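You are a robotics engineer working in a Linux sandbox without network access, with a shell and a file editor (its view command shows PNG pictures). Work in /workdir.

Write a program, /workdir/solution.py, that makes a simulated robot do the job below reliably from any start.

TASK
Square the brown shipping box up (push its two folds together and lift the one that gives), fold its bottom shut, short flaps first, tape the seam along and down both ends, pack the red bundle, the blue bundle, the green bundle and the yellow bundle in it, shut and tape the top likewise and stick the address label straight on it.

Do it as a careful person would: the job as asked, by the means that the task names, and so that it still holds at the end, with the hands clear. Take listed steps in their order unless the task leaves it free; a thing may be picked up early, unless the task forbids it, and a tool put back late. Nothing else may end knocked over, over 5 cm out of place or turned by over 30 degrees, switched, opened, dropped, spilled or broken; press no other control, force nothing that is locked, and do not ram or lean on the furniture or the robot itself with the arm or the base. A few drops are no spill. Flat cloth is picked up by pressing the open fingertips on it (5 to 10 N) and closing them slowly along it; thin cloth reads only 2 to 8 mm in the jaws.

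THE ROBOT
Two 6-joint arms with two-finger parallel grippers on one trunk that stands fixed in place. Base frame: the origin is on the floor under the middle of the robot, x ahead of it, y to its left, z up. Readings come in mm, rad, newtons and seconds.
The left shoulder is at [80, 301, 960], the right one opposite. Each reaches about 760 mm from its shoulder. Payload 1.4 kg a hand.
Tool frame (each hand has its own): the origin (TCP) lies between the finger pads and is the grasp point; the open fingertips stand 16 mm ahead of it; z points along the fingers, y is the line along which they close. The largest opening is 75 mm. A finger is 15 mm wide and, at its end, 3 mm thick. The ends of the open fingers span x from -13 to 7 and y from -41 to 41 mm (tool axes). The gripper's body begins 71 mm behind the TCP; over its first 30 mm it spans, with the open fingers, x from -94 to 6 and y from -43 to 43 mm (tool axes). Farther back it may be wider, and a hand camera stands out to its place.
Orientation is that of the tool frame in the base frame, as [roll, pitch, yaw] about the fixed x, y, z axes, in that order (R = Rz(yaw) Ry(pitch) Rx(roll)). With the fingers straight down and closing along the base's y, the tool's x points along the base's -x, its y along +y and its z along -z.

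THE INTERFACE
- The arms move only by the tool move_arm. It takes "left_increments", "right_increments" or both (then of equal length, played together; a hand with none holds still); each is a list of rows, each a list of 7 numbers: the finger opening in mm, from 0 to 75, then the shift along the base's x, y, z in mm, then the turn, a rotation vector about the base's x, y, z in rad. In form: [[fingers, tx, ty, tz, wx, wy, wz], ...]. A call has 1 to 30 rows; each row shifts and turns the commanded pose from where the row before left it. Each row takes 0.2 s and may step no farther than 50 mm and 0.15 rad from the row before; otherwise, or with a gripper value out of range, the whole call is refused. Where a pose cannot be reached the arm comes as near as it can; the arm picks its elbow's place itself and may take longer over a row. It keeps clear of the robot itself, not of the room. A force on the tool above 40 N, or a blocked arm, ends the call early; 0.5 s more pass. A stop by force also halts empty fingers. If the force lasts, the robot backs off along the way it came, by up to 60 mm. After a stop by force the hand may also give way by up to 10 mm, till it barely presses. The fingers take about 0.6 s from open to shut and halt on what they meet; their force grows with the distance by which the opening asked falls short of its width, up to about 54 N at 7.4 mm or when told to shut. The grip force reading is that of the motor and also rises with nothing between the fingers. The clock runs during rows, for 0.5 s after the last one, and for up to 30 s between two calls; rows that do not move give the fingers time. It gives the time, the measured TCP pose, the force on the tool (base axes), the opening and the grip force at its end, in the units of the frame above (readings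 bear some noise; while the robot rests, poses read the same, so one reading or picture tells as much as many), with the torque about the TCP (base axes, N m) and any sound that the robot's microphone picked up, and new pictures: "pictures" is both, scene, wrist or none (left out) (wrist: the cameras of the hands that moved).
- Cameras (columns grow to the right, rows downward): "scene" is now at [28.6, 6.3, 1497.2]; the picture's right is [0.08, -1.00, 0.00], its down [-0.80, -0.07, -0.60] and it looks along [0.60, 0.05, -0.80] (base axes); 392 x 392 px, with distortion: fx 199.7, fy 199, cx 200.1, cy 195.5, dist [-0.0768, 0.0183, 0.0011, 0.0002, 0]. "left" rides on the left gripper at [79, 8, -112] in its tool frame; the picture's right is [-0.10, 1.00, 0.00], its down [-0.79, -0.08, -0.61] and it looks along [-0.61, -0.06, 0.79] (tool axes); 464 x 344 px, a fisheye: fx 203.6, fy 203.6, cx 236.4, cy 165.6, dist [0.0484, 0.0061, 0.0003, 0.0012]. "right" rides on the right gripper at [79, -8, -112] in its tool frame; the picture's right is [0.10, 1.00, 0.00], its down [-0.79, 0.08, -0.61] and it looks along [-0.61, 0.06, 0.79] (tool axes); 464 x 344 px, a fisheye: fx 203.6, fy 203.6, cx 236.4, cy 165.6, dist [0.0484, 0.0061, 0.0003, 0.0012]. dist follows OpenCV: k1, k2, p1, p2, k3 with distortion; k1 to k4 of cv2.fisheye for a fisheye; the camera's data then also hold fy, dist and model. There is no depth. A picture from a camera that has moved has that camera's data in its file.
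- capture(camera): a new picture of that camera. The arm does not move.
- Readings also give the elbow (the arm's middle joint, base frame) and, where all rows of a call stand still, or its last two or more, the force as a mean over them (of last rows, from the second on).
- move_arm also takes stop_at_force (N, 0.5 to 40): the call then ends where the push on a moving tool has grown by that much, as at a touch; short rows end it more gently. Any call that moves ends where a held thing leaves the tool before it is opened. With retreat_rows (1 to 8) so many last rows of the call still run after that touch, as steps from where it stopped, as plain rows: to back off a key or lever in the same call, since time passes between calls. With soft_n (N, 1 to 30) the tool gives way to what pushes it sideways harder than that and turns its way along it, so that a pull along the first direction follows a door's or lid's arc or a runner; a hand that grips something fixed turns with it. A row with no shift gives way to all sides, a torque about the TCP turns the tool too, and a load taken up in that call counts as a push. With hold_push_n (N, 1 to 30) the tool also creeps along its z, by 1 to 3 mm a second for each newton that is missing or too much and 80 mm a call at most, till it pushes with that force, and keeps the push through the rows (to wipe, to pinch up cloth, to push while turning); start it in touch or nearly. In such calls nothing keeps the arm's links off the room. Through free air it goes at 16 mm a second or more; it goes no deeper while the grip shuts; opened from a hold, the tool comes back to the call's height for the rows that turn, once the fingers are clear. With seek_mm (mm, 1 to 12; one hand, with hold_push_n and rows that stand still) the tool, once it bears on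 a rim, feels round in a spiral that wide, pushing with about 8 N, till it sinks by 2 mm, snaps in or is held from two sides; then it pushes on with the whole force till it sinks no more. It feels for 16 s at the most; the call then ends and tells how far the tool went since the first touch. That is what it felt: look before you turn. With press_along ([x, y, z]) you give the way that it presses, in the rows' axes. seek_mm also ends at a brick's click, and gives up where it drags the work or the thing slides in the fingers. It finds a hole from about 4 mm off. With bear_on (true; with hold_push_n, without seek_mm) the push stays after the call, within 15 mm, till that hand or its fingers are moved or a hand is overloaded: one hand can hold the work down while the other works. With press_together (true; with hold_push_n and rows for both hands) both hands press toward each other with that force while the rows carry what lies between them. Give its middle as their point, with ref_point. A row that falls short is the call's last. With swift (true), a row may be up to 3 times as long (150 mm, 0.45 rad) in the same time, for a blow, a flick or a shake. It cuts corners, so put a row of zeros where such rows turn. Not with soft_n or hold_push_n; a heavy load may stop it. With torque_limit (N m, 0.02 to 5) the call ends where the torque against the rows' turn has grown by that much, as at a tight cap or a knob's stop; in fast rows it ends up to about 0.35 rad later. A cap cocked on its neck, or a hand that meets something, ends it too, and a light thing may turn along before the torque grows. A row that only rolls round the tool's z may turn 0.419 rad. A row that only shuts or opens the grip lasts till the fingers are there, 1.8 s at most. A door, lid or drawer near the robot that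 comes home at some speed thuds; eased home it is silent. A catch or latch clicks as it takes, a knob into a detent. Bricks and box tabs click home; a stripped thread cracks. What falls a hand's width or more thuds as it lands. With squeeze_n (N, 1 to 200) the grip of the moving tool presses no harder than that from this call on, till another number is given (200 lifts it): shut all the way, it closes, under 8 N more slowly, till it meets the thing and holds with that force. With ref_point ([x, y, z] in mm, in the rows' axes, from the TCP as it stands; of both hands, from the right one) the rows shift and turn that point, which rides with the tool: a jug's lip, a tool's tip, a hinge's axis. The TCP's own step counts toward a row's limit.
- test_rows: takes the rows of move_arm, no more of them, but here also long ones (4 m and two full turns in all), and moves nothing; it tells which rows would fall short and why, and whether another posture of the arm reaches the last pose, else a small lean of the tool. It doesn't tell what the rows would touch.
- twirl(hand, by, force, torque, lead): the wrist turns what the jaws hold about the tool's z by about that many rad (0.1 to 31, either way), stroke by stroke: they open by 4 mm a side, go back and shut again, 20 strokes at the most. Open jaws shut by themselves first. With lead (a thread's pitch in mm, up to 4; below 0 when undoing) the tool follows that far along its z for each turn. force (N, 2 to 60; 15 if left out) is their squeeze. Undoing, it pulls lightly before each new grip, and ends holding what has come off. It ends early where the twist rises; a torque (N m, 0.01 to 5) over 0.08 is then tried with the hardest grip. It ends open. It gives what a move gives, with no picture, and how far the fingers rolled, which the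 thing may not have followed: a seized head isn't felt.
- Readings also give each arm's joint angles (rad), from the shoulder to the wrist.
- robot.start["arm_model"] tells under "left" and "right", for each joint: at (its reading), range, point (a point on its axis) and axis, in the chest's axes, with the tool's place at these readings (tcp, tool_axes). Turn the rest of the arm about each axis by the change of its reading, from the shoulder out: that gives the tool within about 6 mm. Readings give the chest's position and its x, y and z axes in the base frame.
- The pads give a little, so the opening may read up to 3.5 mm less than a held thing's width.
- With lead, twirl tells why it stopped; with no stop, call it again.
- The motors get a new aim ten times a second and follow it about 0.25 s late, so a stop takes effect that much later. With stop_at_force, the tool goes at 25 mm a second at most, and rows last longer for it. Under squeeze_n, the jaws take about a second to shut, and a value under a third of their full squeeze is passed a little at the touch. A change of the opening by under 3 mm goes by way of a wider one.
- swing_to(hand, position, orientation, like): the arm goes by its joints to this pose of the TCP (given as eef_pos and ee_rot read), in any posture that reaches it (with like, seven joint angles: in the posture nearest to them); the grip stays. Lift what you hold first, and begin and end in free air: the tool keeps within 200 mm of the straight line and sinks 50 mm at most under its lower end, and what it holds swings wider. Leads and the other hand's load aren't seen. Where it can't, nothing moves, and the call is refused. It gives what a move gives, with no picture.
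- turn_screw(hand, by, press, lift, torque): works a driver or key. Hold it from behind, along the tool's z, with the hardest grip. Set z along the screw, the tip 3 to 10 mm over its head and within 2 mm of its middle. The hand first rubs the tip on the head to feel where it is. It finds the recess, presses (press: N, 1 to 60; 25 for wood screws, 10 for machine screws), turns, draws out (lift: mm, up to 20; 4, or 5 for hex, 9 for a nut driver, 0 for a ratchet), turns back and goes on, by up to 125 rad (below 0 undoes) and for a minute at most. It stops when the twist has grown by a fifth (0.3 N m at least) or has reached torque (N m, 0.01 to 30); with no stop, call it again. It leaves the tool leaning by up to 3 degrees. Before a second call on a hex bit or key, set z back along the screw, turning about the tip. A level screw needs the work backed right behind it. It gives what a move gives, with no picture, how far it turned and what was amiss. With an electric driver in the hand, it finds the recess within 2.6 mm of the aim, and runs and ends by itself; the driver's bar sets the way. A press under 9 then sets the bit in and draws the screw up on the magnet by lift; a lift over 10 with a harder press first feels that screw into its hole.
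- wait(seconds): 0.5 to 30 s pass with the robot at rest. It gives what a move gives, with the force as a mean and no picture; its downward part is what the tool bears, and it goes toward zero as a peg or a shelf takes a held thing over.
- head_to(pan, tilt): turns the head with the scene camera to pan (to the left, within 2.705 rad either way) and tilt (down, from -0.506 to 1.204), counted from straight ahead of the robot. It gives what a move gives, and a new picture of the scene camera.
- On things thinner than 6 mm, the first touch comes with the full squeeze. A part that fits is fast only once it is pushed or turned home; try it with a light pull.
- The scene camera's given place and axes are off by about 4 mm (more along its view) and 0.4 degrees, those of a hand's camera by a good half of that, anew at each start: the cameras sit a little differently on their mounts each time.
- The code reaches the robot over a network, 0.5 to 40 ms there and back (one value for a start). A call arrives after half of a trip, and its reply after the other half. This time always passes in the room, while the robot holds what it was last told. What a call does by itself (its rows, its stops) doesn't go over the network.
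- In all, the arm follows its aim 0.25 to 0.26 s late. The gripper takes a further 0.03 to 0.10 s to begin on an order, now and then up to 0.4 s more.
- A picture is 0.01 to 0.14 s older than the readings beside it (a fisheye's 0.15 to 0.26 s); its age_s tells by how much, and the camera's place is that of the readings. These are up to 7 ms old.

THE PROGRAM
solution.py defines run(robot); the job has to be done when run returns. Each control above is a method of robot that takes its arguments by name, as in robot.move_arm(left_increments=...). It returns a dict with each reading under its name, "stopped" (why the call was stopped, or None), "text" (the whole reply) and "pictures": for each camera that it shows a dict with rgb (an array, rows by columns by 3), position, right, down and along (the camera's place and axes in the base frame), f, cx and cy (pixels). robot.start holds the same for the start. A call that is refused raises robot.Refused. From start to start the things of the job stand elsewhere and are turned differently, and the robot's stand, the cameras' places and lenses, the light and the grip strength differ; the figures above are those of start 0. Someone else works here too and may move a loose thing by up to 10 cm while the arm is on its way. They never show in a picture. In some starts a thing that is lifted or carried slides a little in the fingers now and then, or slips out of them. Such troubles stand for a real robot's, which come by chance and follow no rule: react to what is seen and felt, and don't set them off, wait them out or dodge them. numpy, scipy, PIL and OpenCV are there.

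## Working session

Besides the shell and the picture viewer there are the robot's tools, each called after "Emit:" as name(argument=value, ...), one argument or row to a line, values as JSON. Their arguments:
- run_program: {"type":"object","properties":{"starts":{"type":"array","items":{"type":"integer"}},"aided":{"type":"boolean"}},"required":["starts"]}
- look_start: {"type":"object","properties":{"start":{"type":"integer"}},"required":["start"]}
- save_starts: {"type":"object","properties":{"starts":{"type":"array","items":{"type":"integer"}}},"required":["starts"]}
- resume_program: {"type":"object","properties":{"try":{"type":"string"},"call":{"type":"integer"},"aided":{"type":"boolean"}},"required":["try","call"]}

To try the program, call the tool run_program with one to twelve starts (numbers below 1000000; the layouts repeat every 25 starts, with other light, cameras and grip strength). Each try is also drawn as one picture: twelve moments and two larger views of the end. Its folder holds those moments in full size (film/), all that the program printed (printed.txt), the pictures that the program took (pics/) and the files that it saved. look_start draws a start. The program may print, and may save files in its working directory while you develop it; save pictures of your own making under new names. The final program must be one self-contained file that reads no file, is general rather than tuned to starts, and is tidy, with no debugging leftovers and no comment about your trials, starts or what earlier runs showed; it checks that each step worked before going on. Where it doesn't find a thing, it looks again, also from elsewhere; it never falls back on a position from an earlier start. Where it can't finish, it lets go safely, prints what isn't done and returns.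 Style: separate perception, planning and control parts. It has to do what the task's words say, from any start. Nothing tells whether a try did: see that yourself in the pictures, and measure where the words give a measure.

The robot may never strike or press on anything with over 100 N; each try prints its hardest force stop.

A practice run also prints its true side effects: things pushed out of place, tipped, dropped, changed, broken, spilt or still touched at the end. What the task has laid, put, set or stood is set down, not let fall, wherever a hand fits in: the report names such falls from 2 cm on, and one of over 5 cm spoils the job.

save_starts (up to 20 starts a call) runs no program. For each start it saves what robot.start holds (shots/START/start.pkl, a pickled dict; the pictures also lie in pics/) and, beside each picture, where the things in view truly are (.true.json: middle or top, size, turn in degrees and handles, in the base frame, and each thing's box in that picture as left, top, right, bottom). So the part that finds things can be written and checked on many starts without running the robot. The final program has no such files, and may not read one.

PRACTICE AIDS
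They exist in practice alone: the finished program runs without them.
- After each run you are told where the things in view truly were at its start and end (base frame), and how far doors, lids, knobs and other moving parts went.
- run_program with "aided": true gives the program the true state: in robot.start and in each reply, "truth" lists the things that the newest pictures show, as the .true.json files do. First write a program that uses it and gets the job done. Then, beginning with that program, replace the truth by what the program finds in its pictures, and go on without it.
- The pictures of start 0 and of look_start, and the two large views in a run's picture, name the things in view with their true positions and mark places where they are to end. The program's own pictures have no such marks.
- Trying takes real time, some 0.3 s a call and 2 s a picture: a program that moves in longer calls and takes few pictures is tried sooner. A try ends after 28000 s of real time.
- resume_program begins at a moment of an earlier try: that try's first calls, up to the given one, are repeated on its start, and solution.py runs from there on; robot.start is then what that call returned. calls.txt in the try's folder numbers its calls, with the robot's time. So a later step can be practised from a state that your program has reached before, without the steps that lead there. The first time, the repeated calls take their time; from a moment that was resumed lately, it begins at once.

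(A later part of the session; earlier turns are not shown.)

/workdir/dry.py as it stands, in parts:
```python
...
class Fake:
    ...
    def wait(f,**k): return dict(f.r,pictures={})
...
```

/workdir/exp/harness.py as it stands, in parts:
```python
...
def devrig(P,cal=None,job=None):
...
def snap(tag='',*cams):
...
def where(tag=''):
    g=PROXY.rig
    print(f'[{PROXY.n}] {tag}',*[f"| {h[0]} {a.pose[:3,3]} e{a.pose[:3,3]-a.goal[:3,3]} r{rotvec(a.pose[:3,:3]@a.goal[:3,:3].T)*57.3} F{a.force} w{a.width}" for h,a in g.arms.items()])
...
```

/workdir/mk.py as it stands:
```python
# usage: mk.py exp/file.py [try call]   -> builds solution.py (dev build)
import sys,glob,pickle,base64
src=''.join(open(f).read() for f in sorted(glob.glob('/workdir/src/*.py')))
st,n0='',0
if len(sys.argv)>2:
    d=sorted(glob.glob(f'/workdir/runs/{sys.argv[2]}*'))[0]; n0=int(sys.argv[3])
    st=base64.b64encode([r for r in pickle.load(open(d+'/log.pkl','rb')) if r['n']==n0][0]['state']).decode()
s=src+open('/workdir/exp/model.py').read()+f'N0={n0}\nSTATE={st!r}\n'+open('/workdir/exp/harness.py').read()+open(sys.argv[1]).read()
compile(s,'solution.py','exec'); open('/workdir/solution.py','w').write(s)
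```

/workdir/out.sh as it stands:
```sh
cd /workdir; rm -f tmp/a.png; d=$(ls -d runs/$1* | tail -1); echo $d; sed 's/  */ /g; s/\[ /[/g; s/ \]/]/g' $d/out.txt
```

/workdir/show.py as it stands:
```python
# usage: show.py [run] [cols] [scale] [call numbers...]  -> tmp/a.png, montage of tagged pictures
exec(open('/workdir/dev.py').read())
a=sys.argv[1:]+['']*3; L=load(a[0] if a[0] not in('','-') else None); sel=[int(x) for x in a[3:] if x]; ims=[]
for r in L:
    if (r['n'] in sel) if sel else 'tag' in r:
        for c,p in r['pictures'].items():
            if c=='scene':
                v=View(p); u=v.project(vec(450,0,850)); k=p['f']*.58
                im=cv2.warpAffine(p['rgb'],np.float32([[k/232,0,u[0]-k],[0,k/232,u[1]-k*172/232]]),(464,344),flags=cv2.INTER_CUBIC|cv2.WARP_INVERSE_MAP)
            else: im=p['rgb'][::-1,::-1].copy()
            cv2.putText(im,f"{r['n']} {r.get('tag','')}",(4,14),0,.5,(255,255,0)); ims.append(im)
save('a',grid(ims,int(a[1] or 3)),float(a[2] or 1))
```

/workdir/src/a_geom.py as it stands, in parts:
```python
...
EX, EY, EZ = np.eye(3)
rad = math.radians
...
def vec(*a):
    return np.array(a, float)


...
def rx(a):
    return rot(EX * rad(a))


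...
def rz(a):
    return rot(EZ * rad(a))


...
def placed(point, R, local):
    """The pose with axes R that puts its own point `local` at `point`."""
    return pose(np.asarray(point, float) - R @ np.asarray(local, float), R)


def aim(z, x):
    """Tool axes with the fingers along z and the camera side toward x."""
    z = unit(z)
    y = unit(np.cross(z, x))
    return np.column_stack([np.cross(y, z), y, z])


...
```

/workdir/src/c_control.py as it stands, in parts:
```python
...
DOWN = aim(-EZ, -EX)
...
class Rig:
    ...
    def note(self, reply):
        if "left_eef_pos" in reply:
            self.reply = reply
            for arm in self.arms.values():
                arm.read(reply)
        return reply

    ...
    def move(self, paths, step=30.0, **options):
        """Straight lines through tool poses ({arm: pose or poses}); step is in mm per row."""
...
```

View /workdir/tmp/a.png

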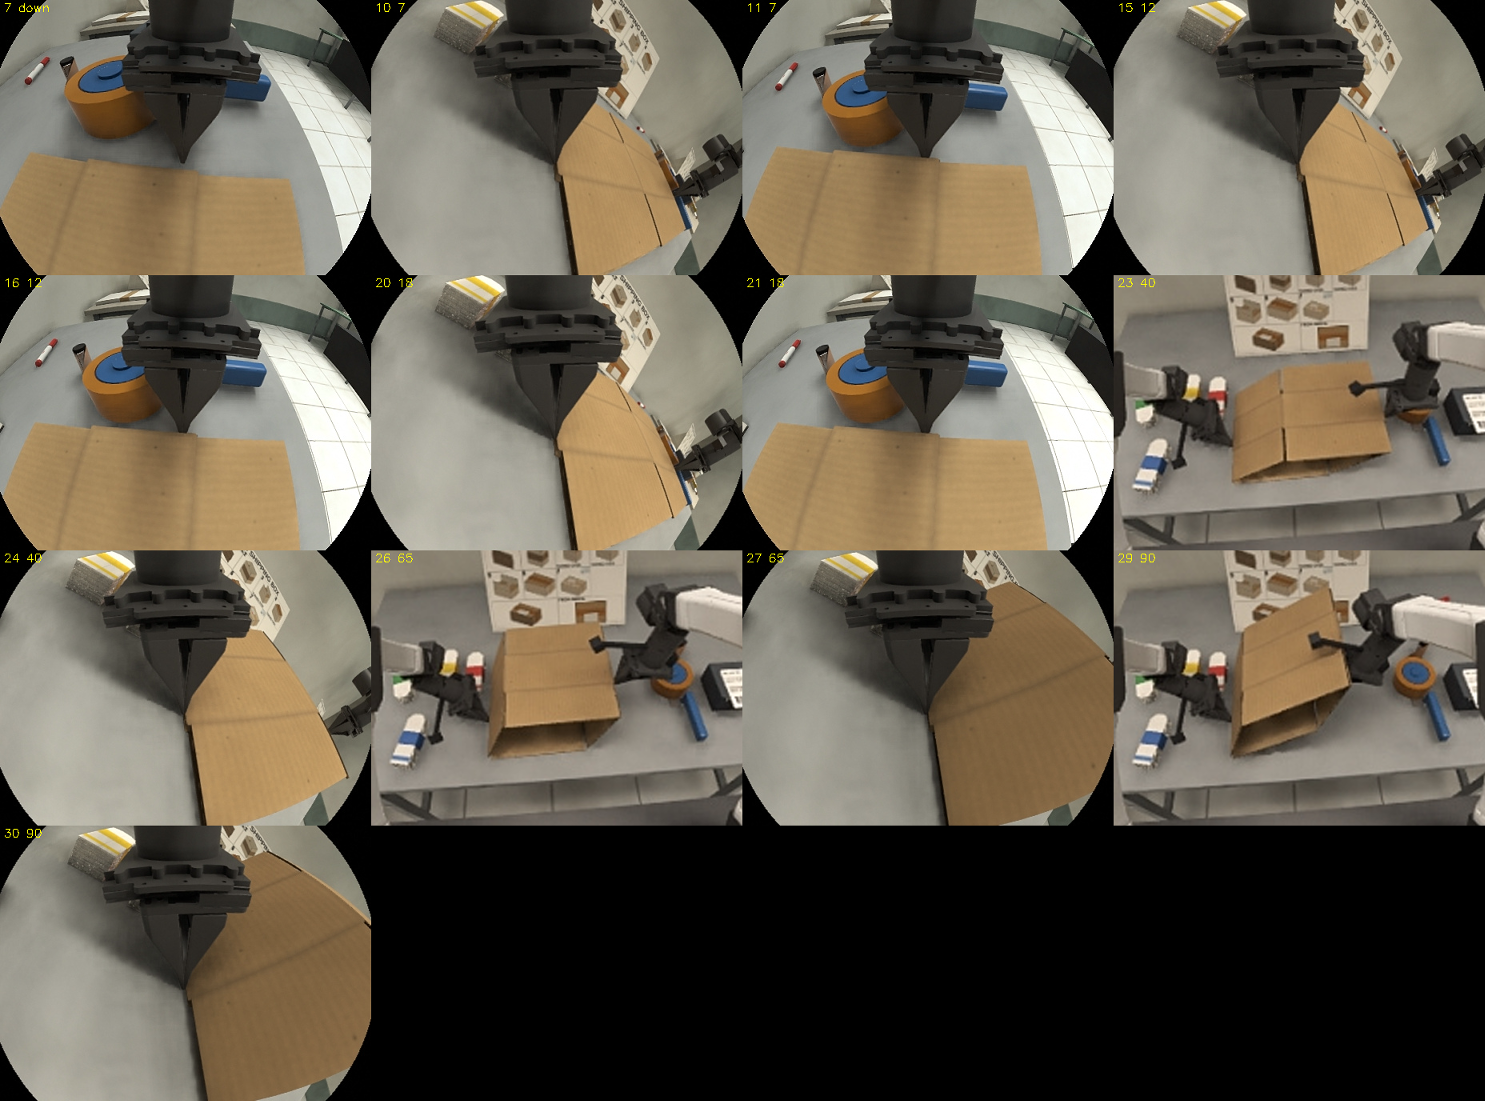

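```bash
cd /workdir; cat > exp/e6.py <<'E'
def main(P):
    g=devrig(P,6); L,R=g.left,g.right
    X=428
    def fold(al): return vec(X,-63-172*math.cos(rad(al)),744+172*math.sin(rad(al)))
    R.push=vec(0,2,-.5); tr=[]; q=R.aimed
    for w in (15,30,45,60,75):
        R.grip=w; g.move({R:placed(fold(38),aim(-EZ,EY),(6,-w/2,4))})
    R.push_point=vec(0,-37,0)
    g.move({R:[placed(fold(38),rz(-90)@rx(20)@DOWN,(6,-37.5,4))]+[placed(fold(38),rz(a)@rx(20)@DOWN,(6,-37.5,4)) for a in (-70,-45,-20,0)]},20); where(); snap('cradle','scene','left')
    def right(al):
        t=np.interp(al,[38,90,140],[20,45,62]); 
        return placed(fold(al),rx(t)@DOWN,(6,np.interp(al,[38,90],[-37.5,0]),np.interp(al,[38,60,90,140],[4,-20,-21,2])))
    a0=38
    for a1 in (65,90,125):
        g.move({L:L.goal,R:[right(a) for a in np.linspace(a0,a1,8)[1:]]},15,rest=2); a0=a1; where(); snap(str(a1),'scene','left')
    g.note(P.wait(seconds=5)); where()
    for a1 in (90,60,30):
        R.push=vec(0,0,0); g.move({R:[right(a) for a in np.linspace(a0,a1,8)[1:]]},20,rest=2); a0=a1; where(); snap(str(a1),'scene','left')
E
python3 mk.py exp/e6.py 007 24; python3 dry.py 007 24
```

```text
dry ok END call 51 real 0 cpu 1
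```

Emit:
resume_program(
  try="runs/007_start6",
  call=24,
  aided=true,
)

```text
start 6: the program ran to its end; ended at 54 s after 27 calls; force stops 0; side effects: ct is still touched; picture: runs/008_start6/film.png
truly, at the start (base frame, mm): red bundle middle [571.0, 227.0, 757.0], turned -179.0 degrees; brown shipping box inside top [415.0, 60.0, 828.0], turned -90.0 degrees; blue bundle middle [379.0, 372.0, 757.0], turned 169.0 degrees; green bundle middle [566.0, 431.0, 757.0], turned 16.0 degrees; yellow bundle middle [589.0, 305.0, 757.0], turned 177.0 degrees; address label middle [435.0, -470.0, 815.0], turned -90.0 degrees; brown shipping box back bottom flap middle [366.0, -110.0, 752.0], turned to 0.0 degrees (shut 90.0, open 0.0); brown shipping box front bottom flap middle [366.0, 60.0, 742.0], turned to 0.0 degrees (shut 90.0, open 0.0); brown shipping box left bottom flap middle [370.0, 95.0, 749.0], turned to 0.0 degrees (shut 90.0, open 0.0); brown shipping box back wall middle [460.0, -110.0, 752.0], turned to 178.0 degrees (shut 90.0, open 0.0); brown shipping box left wall middle [460.0, 95.0, 749.0], turned to 2.0 degrees (shut 90.0, open 0.0); brown shipping box back top flap middle [554.0, -110.0, 752.0], turned to 0.0 degrees (shut 90.0, open 0.0); brown shipping box front top flap middle [554.0, 60.0, 742.0], turned to 0.0 degrees (shut 90.0, open 0.0); brown shipping box left top flap middle [550.0, 95.0, 749.0], turned to 0.0 degrees (shut 90.0, open 0.0); blue tape gun middle [473.0, -326.0, 769.0], turned 2.0 degrees
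truly, at the end (base frame, mm): brown shipping box middle [460.0, 55.0, 742.0], turned -89.0 degrees; red bundle middle [571.0, 227.0, 757.0], turned -179.0 degrees; brown shipping box inside top [415.0, 54.0, 828.0], turned -89.0 degrees; blue bundle middle [379.0, 372.0, 757.0], turned 169.0 degrees; green bundle middle [566.0, 431.0, 757.0], turned 16.0 degrees; yellow bundle middle [589.0, 305.0, 757.0], turned 177.0 degrees; address label middle [435.0, -470.0, 815.0], turned -90.0 degrees; brown shipping box left wall middle [459.0, 90.0, 751.0], turned to 3.4 degrees (shut 90.0, open 0.0); blue tape gun middle [473.0, -327.0, 769.0], turned 2.0 degrees; brown shipping box right wall middle [463.0, -151.0, 747.0], turned to 3.4 degrees (shut 90.0, open 0.0); brown shipping box left bottom flap middle [369.0, 88.0, 751.0], turned to 0.0 degrees (shut 90.0, open 0.0); brown shipping box right bottom flap middle [373.0, -152.0, 747.0], turned to -0.1 degrees (shut 90.0, open 0.0); brown shipping box back wall middle [462.0, -115.0, 756.0], turned to 176.6 degrees (shut 90.0, open 0.0); brown shipping box front bottom flap middle [366.0, 53.0, 742.0], turned to 0.1 degrees (shut 90.0, open 0.0); brown shipping box back bottom flap middle [368.0, -117.0, 756.0], turned to 0.0 degrees (shut 90.0, open 0.0); brown shipping box left top flap middle [549.0, 91.0, 751.0], turned to 0.0 degrees (shut 90.0, open 0.0)
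truly, parts that move: brown shipping box back bottom flap turns from 90 (shut) to 0 (open) degrees: 0 at the start, 0 to 0 on the way, 0 at the end; brown shipping box front bottom flap turns from 90 (shut) to 0 (open) degrees: 0 at the start, 0 to 0.1 on the way, 0.1 at the end; brown shipping box left bottom flap turns from 90 (shut) to 0 (open) degrees: 0 at the start, 0 to 0 on the way, 0 at the end; brown shipping box back wall turns from 90 (shut) to 0 (open) degrees: 178 at the start, 144.7 to 178 on the way, 176.6 at the end; brown shipping box left wall turns from 90 (shut) to 0 (open) degrees: 2 at the start, 2 to 35.3 on the way, 3.4 at the end; brown shipping box back top flap turns from 90 (shut) to 0 (open) degrees: 0 at the start, 0 to 0 on the way, 0 at the end; brown shipping box front top flap turns from 90 (shut) to 0 (open) degrees: 0 at the start, 0 to 0.2 on the way, 0.2 at the end; brown shipping box left top flap turns from 90 (shut) to 0 (open) degrees: 0 at the start, 0 to 0 on the way, 0 at the end
```

```bash
cd /workdir; sh out.sh; python3 show.py - 4 .8; head -30 $(ls -d runs/* | tail -1)/calls.txt | tail -8
```

```text
runs/008_start6
[30] | l [426.6 187. 755.3] e[-1.4 -5.3 4.1] r[-1.5 0.2 0.1] F[-1.6 0.5 0.9] w0.0 | r [434.1 -213.8 828.6] e[0.1 -49.2 -37.8] r[2.5 -13.6 -6.2] F[-3.7 -0.1 0.] w75.2
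[32] t=33.6 cradle: kbf=0 ktf=0 kw=177 box[460.0, 56.0, 742.0] yaw-89.0 tilt0 fbf=0 ftf=0 lbf=0 ltf=-0 lw=3
[33] | l [426.6 187. 755.3] e[-1.4 -5.3 4.1] r[-1.5 0.2 0.1] F[-0.9 0.5 0.9] w0.0 | r [433.9 -160.8 854.7] e[-0. -51.3 -38.1] r[2.3 -11.8 -7.5] F[1.4 -0.9 -1.4] w75.2
[35] t=36.1 65: kbf=0 ktf=0 kw=177 box[460.0, 56.0, 742.0] yaw-89.0 tilt0 fbf=0 ftf=0 lbf=0 ltf=-0 lw=3
[36] | l [426.4 186.2 755.3] e[-1.6 -6. 4.1] r[-1.5 0.2 -0.1] F[-0.8 0.7 0.9] w0.0 | r [432. -104. 864.2] e[-2. -55.9 -36.9] r[1.3 -9.9 -9.6] F[0.4 -0.7 1.9] w75.2
[38] t=38.5 90: kbf=0 ktf=0 kw=177 box[460.0, 55.0, 742.0] yaw-89.0 tilt0 fbf=0 ftf=0 lbf=0 ltf=-0 lw=3
[39] | l [426. 186.1 754.8] e[-2. -6.2 3.5] r[-1.5 0.3 -0.1] F[-0.9 0.7 1.2] w0.0 | r [430.5 -16.7 844.6] e[-3.4 -56.5 -37.5] r[0.7 -7.8 -10.9] F[0.5 0. 1.7] w75.2
[41] t=41.0 125: kbf=0 ktf=0 kw=177 box[460.0, 55.0, 742.0] yaw-89.0 tilt0 fbf=0 ftf=0 lbf=0 ltf=-0 lw=3
[42] | l [426. 186.1 754.8] e[-2. -6.2 3.5] r[-1.5 0.3 -0.1] F[-0.7 0.7 1.4] w0.0 | r [430. -16.9 843.4] e[-4. -56.7 -38.7] r[0.7 -7.7 -10.9] F[0.5 -0.4 1.8] w75.2
[43] | l [426. 185.9 755.] e[-2. -6.4 3.7] r[-1.7 0.3 -0.1] F[-0.8 1. 1.2] w0.0 | r [431.5 -109.9 859.5] e[-2.6 -61.8 -41.7] r[0.7 -9.7 -9.9] F[-0.6 0.4 -2.3] w75.2
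[45] t=49.0 90: kbf=0 ktf=0 kw=177 box[460.0, 55.0, 742.0] yaw-89.0 tilt0 fbf=0 ftf=0 lbf=0 ltf=0 lw=3
[46] | l [426. 185.9 755.] e[-2. -6.4 3.7] r[-1.7 0.3 -0.1] F[-0.7 0.6 0.6] w0.0 | r [431.1 -183.3 845.] e[-2.9 -63.1 -41.7] r[0.3 -12. -7.2] F[-2.2 0.5 -1.4] w75.2
[48] t=51.4 60: kbf=0 ktf=0 kw=177 box[460.0, 55.0, 742.0] yaw-89.0 tilt0 fbf=0 ftf=0 lbf=0 ltf=0 lw=3
[49] | l [426. 185.9 755.] e[-2. -6.4 3.7] r[-1.7 0.3 -0.1] F[-0.8 0.6 1.3] w0.0 | r [437.7 -240. 807.1] e[3.7 -61.9 -39.5] r[0.4 -14.1 -4.7] F[0.1 0.5 1.4] w75.2
[51] t=53.9 30: kbf=0 ktf=0 kw=177 box[460.0, 55.0, 742.0] yaw-89.0 tilt0 fbf=0 ftf=0 lbf=0 ltf=0 lw=3
END call 51 real 47 cpu 1
23 22.9 s capture
24 23.0 s capture
25 24.1 s move_arm
26 25.4 s move_arm
27 26.6 s move_arm
28 27.4 s move_arm
29 28.6 s move_arm
30 33.6 s move_arm
```

View /workdir/tmp/a.png

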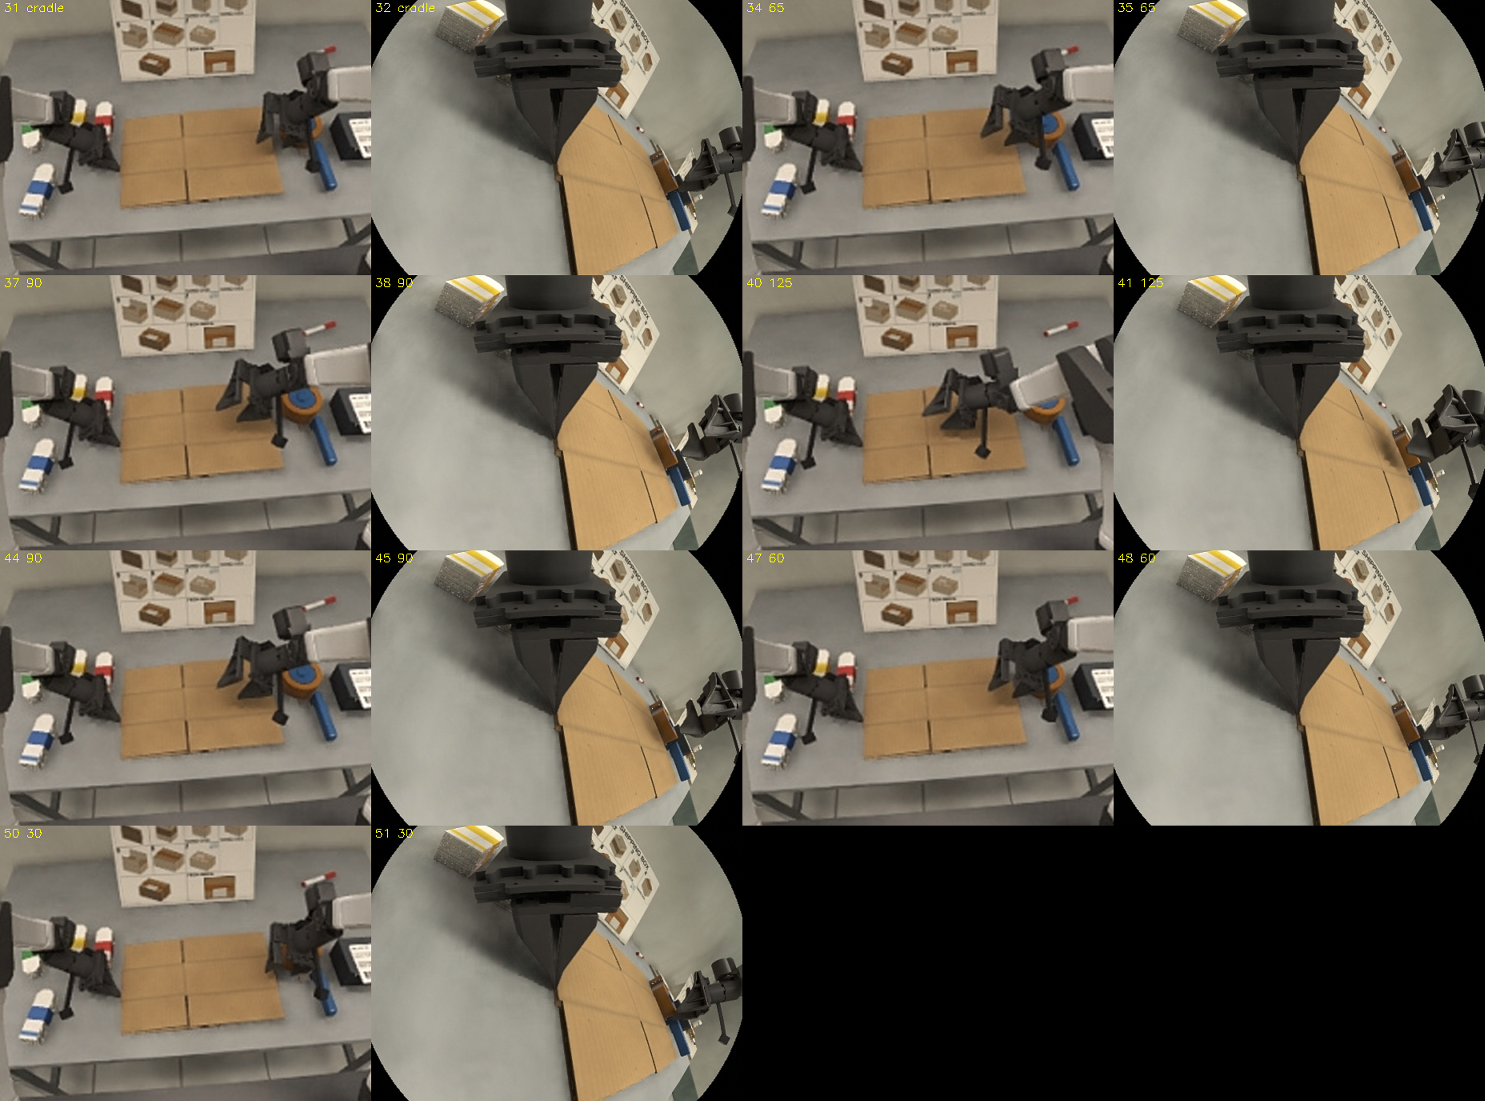

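```bash
cd /workdir && ls -la && ls src exp runs
```

```text
total 88
drwxr-xr-x  9 agent agent  4096 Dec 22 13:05 .
drwxr-xr-x 22 root  root   4096 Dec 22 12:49 ..
-rw-r--r--  1 agent agent  2306 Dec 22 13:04 dev.py
-rw-r--r--  1 agent agent  1727 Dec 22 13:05 dry.py
drwxr-xr-x  2 agent agent  4096 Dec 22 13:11 exp
-rw-r--r--  1 agent agent   611 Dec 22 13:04 mk.py
-rw-r--r--  1 agent agent   119 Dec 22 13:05 out.sh
drwxr-xr-x  2 agent agent  4096 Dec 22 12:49 pics
drwxr-xr-x 11 agent agent  4096 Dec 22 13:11 runs
drwxr-xr-x 17 agent agent  4096 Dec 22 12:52 shots
-rw-r--r--  1 agent agent   794 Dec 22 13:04 show.py
-rw-r--r--  1 agent agent 25881 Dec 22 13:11 solution.py
drwxr-xr-x  2 agent agent  4096 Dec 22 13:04 src
drwxr-xr-x  3 agent agent  4096 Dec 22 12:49 start0
drwxr-xr-x  3 agent agent  4096 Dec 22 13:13 tmp
exp:
calib_dev.py
calib_fit.py
e1.py
e2.py
e3.py
e4.py
e5.py
e6.py
harness.py
model.py
rig0.py

runs:
002_start0
003_start0
003_start2
003_start6
004_start0
005_start0
006_start6
007_start6
008_start6

src:
a_geom.py
c_control.py
```

```bash
cd /workdir && cat src/a_geom.py src/c_control.py
```

```text
import math
import numpy as np
import cv2
from scipy.optimize import least_squares
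from scipy.spatial.transform import Rotation

# ============================================================================
# Geometry
# ============================================================================
EX, EY, EZ = np.eye(3)
rad = math.radians
deg = math.degrees


def vec(*a):
    return np.array(a, float)


def unit(v):
    v = np.asarray(v, float)
    return v / np.linalg.norm(v)


def rot(v):
    return Rotation.from_rotvec(np.array(v, float)).as_matrix()


def rotvec(R):
    return Rotation.from_matrix(R).as_rotvec()


def rx(a):
    return rot(EX * rad(a))


def ry(a):
    return rot(EY * rad(a))


def rz(a):
    return rot(EZ * rad(a))


def pose(p=(0, 0, 0), R=None):
    T = np.eye(4)
    T[:3, 3] = p
    if R is not None:
        T[:3, :3] = R
    return T


def inv(T):
    return pose(-T[:3, :3].T @ T[:3, 3], T[:3, :3].T)


def apply(T, p):
    return np.asarray(p, float) @ T[:3, :3].T + T[:3, 3]


def shifted(T, d):
    return pose(T[:3, 3] + d, T[:3, :3])


def placed(point, R, local):
    """The pose with axes R that puts its own point `local` at `point`."""
    return pose(np.asarray(point, float) - R @ np.asarray(local, float), R)


def aim(z, x):
    """Tool axes with the fingers along z and the camera side toward x."""
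    z = unit(z)
    y = unit(np.cross(z, x))
    return np.column_stack([np.cross(y, z), y, z])


def blend(A, B, s):
    w = rotvec(B[:3, :3] @ A[:3, :3].T)
    return pose(A[:3, 3] + s * (B[:3, 3] - A[:3, 3]), rot(w * s) @ A[:3, :3])


def gap(A, B):
    """Distance (mm) and angle (rad) between two poses."""
    return (float(np.linalg.norm(A[:3, 3] - B[:3, 3])),
            float(np.linalg.norm(rotvec(B[:3, :3] @ A[:3, :3].T))))


def wrap(a, period=360.0):
    return (a + period / 2) % period - period / 2


class Chain:
    """Kinematics of one arm, from the robot's own description."""
    USED = [0, 1, 3, 4, 5, 6]

    def __init__(self, model, chest):
        u = self.USED
        self.at = np.array(model["at"])[u]
        self.lo, self.hi = np.array(model["range"])[u].T
        self.lo[2] = 0.34  # the robot won't stretch its elbow any farther
        self.points = np.array(model["point"])[u] + chest
        self.axes = np.array([unit(model["axis"][i]) for i in u])
        self.skews = [np.cross(np.eye(3), a) for a in self.axes]
        U, _, Vt = np.linalg.svd(np.array(model["tool_axes"]).T)
        self.tool = pose(np.array(model["tcp"]) + chest, U @ Vt)

    def forward(self, q):
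        """Tool pose, and a point on and the direction of each joint axis."""
        R, t = np.eye(3), np.zeros(3)
        points, axes = [], []
        for p, a, K, d in zip(self.points, self.axes, self.skews, q - self.at):
            points.append(R @ p + t)
            axes.append(R @ a)
            Q = np.eye(3) + math.sin(d) * K + (1 - math.cos(d)) * K @ K
            R, t = R @ Q, t + R @ (p - Q @ p)
        return pose(t, R) @ self.tool, np.array(points), np.array(axes)

    def jacobian(self, q):
        T, points, axes = self.forward(q)
        return T, np.vstack([np.cross(axes, T[:3, 3] - points).T, axes.T])

    def inverse(self, goal, q, bias=0.0, rounds=40):
        """Readings near q (the joints lie bias off them) for a pose, and the miss in mm."""
        q = np.array(q, float)
        weight = vec(1, 1, 1, 200, 200, 200)
        for _ in range(rounds):
            T, J = self.jacobian(q + bias)
            e = weight * np.r_[goal[:3, 3] - T[:3, 3], rotvec(goal[:3, :3] @ T[:3, :3].T)]
            if np.linalg.norm(e) < 0.2:
                break
            J = J * weight[:, None]
            step = np.linalg.solve(J.T @ J + 30 * np.eye(6), J.T @ e)
            q = np.clip(q + step * min(1, 0.5 / np.abs(step).max()), self.lo, self.hi)
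        return q, float(np.linalg.norm(e))

    def margin(self, q):
        return float(np.minimum(q - self.lo, self.hi - q).min())


class View:
    """One picture with its lens and its camera's pose."""

    def __init__(self, picture):
        self.rgb = np.asarray(picture["rgb"], np.uint8)
        U, _, Vt = np.linalg.svd(np.column_stack([picture[k] for k in ("right", "down", "along")]))
        self.pose = pose(picture["position"], U @ Vt)
        self.focal = vec(picture["f"], picture.get("fy", picture["f"]))
        self.centre = vec(picture["cx"], picture["cy"])
        self.fisheye = picture.get("model") == "fisheye"
        self.dist = np.r_[picture.get("dist", []), np.zeros(5)][:5]

    def _bend(self, xy):
        k1, k2, p1, p2, k3 = self.dist
        x, y = xy[..., 0], xy[..., 1]
        r2 = np.minimum(x * x + y * y, 4.0)
        g = 1 + r2 * (k1 + r2 * (k2 + r2 * k3))
        return np.stack([x * g + 2 * p1 * x * y + p2 * (r2 + 2 * x * x),
                         y * g + p1 * (r2 + 2 * y * y) + 2 * p2 * x * y], -1)

    def _fish(self, a):
        k, a2 = self.dist, a * a
        return a * (1 + a2 * (k[0] + a2 * (k[1] + a2 * (k[2] + a2 * k[3]))))

    def project(self, points, camera=None):
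        c = apply(inv(self.pose if camera is None else camera), points)
        if self.fisheye:
            r = np.maximum(np.hypot(c[..., 0], c[..., 1]), 1e-9)
            xy = c[..., :2] * (self._fish(np.arctan2(r, c[..., 2])) / r)[..., None]
        else:
            xy = self._bend(c[..., :2] / np.maximum(c[..., 2:], 1.0))
        return xy * self.focal + self.centre

    def rays(self, pixels):
        seen = (np.asarray(pixels, float) - self.centre) / self.focal
        if self.fisheye:
            r = np.maximum(np.linalg.norm(seen, axis=-1, keepdims=True), 1e-9)
            a = r.copy()
            for _ in range(12):
                a -= 0.75 * (self._fish(a) - r)
            d = np.concatenate([seen / r * np.sin(a), np.cos(a)], -1)
        else:
            xy = seen.copy()
            for _ in range(12):
                xy -= self._bend(xy) - seen
            d = np.concatenate([xy, np.ones_like(xy[..., :1])], -1)
            d /= np.linalg.norm(d, axis=-1, keepdims=True)
        return d @ self.pose[:3, :3].T

    def on_plane(self, pixels, point, normal=EZ):
        d, o = self.rays(pixels), self.pose[:3, 3]
        return o + d * ((np.asarray(point) - o) @ normal / (d @ normal))[..., None]

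    def at_height(self, pixels, z):
        return self.on_plane(pixels, EZ * z)

    def sample(self, points, image=None):
        """The picture's colours at a grid of points in space."""
        uv = self.project(points).astype(np.float32)
        return cv2.remap(self.rgb if image is None else image, uv[..., 0], uv[..., 1], cv2.INTER_LINEAR)


# ============================================================================
# Control
# ============================================================================
HANDS = ("left", "right")
DOWN = aim(-EZ, -EX)
OPEN, SHUT = 75.0, 0.0
TIP = vec(0, 0, 16)


class Trouble(Exception):
    """A step can't be done or didn't work."""


class Arm:
    """One arm: its calibrated kinematics, its readings and what it was last told."""
    FLEX = np.radians([0, 0.055, 0.02, 0.45, 0, 0])      # unsensed bending, rad per N m
    PLAY = np.radians([0, 0, 0, 0, 0.3, 0.45])           # play that a load takes up
    LAG = vec(6, 15, 16, 14, 16, 10) / 1000              # how far friction lets a joint trail
    STIFFNESS = vec(80, 80, 80, 10, 10, 10)              # N m per rad

    def __init__(self, name, model, reply):
        self.name = name
        self.side = 1 if name == "left" else -1
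        self.chain = Chain(model, np.array(reply["chest position"]))
        self.offsets, self.shift, self.mount = np.zeros(6), np.zeros(3), np.eye(4)
        self.load = None                    # (middle in the tool frame, weight)
        self.push = np.zeros(3)             # force to exert, in base axes,
        self.push_point = TIP               # at this point of the tool
        self.pushing = np.zeros(3)
        self.trim = np.zeros(6)
        self.read(reply)
        self.grip = min(self.width, OPEN)
        self.rebase()

    def read(self, reply):
        n = self.name
        self.q = np.array(reply[n + "_joint angles"])[Chain.USED]
        self.reported = pose(reply[n + "_eef_pos"], Rotation.from_euler("xyz", reply[n + "_ee_rot"]).as_matrix())
        self.force = np.array(reply.get(n + "_mean force", reply[n + "_ft_force"]))
        self.width = reply[n + "_grip_width"]

    def rebase(self):
        """Take the arm's aim to be where it now stands."""
        self.aimed, self.trend = self.q.copy(), np.zeros(6)
        self.told = self.chain.forward(self.q + self.yielding(self.q))[0]

    def torques(self, q, own=True):
        T, points, axes = self.chain.forward(q)
        weights = [(apply(T, self.load[0]), self.load[1], 6)] if self.load else []
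        if own:
            weights += [(apply(T, (-40, 0, -110)), 8.8, 6), (points[4], 3.9, 4),
                        (points[3], 5.9, 3), (points[2], 12.8, 2)]
        torque = np.zeros(6)
        for place, newtons, joints in weights:
            lever = (place - points[:joints]) / 1000
            torque[:joints] += newtons * (lever[:, 0] * axes[:joints, 1] - lever[:, 1] * axes[:joints, 0])
        return torque

    def sag(self, q):
        torque = self.torques(q)
        return self.FLEX * torque + self.PLAY * np.tanh(torque / 0.1)

    def yielding(self, q):
        """How far beyond q the motors have to aim in order to rest at q."""
        T, points, axes = self.chain.forward(q)
        pushing = np.cross(axes, apply(T, self.push_point) - points) @ self.pushing / 1000
        return self.trim + (pushing - self.torques(q, own=False)) / self.STIFFNESS

    def pose_at(self, q):
        return shifted(self.chain.forward(q + self.offsets + self.sag(q))[0], self.shift)

    @property
    def pose(self):
        return self.pose_at(self.q)

    @property
    def goal(self):
        return self.pose_at(self.aimed)

    def solve(self, T, seed=None):
        """Joint readings that put the true tool at T, and the miss in mm."""
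        q = self.aimed if seed is None else seed
        for _ in range(2):
            q, miss = self.chain.inverse(shifted(T, -self.shift), q, self.offsets + self.sag(q))
        return q, miss

    def posture(self, T):
        """As solve, but from scratch: the usual elbow-up posture."""
        d = T[:3, 3] - 170 * T[:3, 2] - self.chain.points[0]
        turn = math.atan2(d[1], d[0]) * self.chain.axes[0, 2]
        tries = [self.solve(T, vec(turn, 0.5, 1.5, pitch, 1.57, 0)) for pitch in (0.8, -0.4)]
        return min(tries, key=lambda t: round(t[1]))

    def row(self, q):
        """The next row of a move, so that the joints come to rest at q."""
        self.trend = np.clip(self.trend + (q - self.aimed) / 0.006, -1, 1)
        self.aimed = q
        change = self.push - self.pushing
        self.pushing = self.pushing + change * min(1, 3.0 / max(np.linalg.norm(change), 0.1))
        ahead = np.clip(q + self.LAG * self.trend + self.yielding(q), self.chain.lo, self.chain.hi)
        T, before = self.chain.forward(ahead)[0], self.told
        far, turn = gap(before, T)
        self.told = T = blend(before, T, min(1, 49 / max(far, 1), 0.147 / max(turn, 0.01)))
        return [float(v) for v in (self.grip, *(T[:3, 3] - before[:3, 3]), *rotvec(T[:3, :3] @ before[:3, :3].T))]


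class Rig:
    """Both arms and the cameras, in true (calibrated) coordinates."""

    def __init__(self, robot):
        self.robot = robot
        self.arms = {h: Arm(h, robot.start["arm_model"][h], robot.start) for h in HANDS}
        self.left, self.right = self.arms["left"], self.arms["right"]
        self.head_mount = np.eye(4)
        self.reply = robot.start

    def note(self, reply):
        if "left_eef_pos" in reply:
            self.reply = reply
            for arm in self.arms.values():
                arm.read(reply)
        return reply

    def view(self, camera):
        view = View(self.note(self.robot.capture(camera=camera))["pictures"][camera])
        if camera == "scene":
            view.pose = view.pose @ self.head_mount
        else:
            arm = self.arms[camera]
            view.pose = arm.pose @ inv(arm.reported) @ view.pose @ arm.mount
        return view

    def play(self, tracks, rest=0, **options):
        """Run joint tracks ({arm: [q, ...]}) together. False if the robot stopped them."""
        count = max(len(t) for t in tracks.values()) + rest
        for first in range(0, count, 30):
            steps = range(first, min(first + 30, count))
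            rows = {a.name + "_increments": [a.row(t[min(i, len(t) - 1)]) for i in steps] for a, t in tracks.items()}
            reply = self.note(self.robot.move_arm(**rows, **options))
            for arm in tracks:
                if reply["stopped"] or arm.name + " hand out of reach" in reply["text"]:
                    arm.rebase()
            if reply["stopped"]:
                return False
        return True

    def move(self, paths, step=30.0, **options):
        """Straight lines through tool poses ({arm: pose or poses}); step is in mm per row."""
        paths = {a: [a.goal] + (p if isinstance(p, list) else [p]) for a, p in paths.items()}
        tracks = {a: [a.aimed] for a in paths}
        for k in range(1, max(len(p) for p in paths.values())):
            legs = {a: (p[min(k - 1, len(p) - 1)], p[min(k, len(p) - 1)]) for a, p in paths.items()}
            far, turn = np.max([gap(*leg) for leg in legs.values()], axis=0)
            count = max(1, math.ceil(max(far / step, turn / min(0.12, step / 200))))
            for arm, leg in legs.items():
                for i in range(1, count + 1):
                    q, miss = arm.solve(blend(*leg, i / count), tracks[arm][-1])
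                    if miss > 12:
                        raise Trouble(f"the {arm.name} arm can't reach {leg[1][:3, 3].round()}")
                    tracks[arm].append(q)
        return self.play({a: t[1:] for a, t in tracks.items()}, **options)

    def swing(self, goals, step=42.0, **options):
        """Go by the joints to tool poses ({arm: pose})."""
        ends, count = {}, 1
        for arm, T in goals.items():
            ends[arm], miss = arm.posture(T)
            if miss > 12:
                raise Trouble(f"the {arm.name} arm can't reach {T[:3, 3].round()}")
            way = [arm.pose_at(q) for q in np.linspace(arm.aimed, ends[arm], 9)]
            far, turn = 8 * np.max([gap(A, B) for A, B in zip(way, way[1:])], axis=0)
            count = max(count, math.ceil(max(far / step, turn / min(0.12, step / 200))))
        return self.play({a: list(np.linspace(a.aimed, q, count + 1)[1:]) for a, q in ends.items()}, **options)

    def jaws(self, widths, rows=3, **options):
        for arm, width in widths.items():
            arm.grip = float(width)
        return self.play({a: [a.aimed] * rows for a in widths}, **options)

    def settle(self, *arms, within=2.0, rounds=2):
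        """In free air: take out what the arms still lie off their goals."""
        for _ in range(rounds):
            off = [a for a in arms if max(np.multiply(gap(a.pose, a.goal), (1, 120))) > within]
            if not off:
                return
            for arm in off:
                arm.trim = arm.trim + 0.8 * (arm.aimed - arm.q)
            self.play({a: [a.aimed] for a in off})
```

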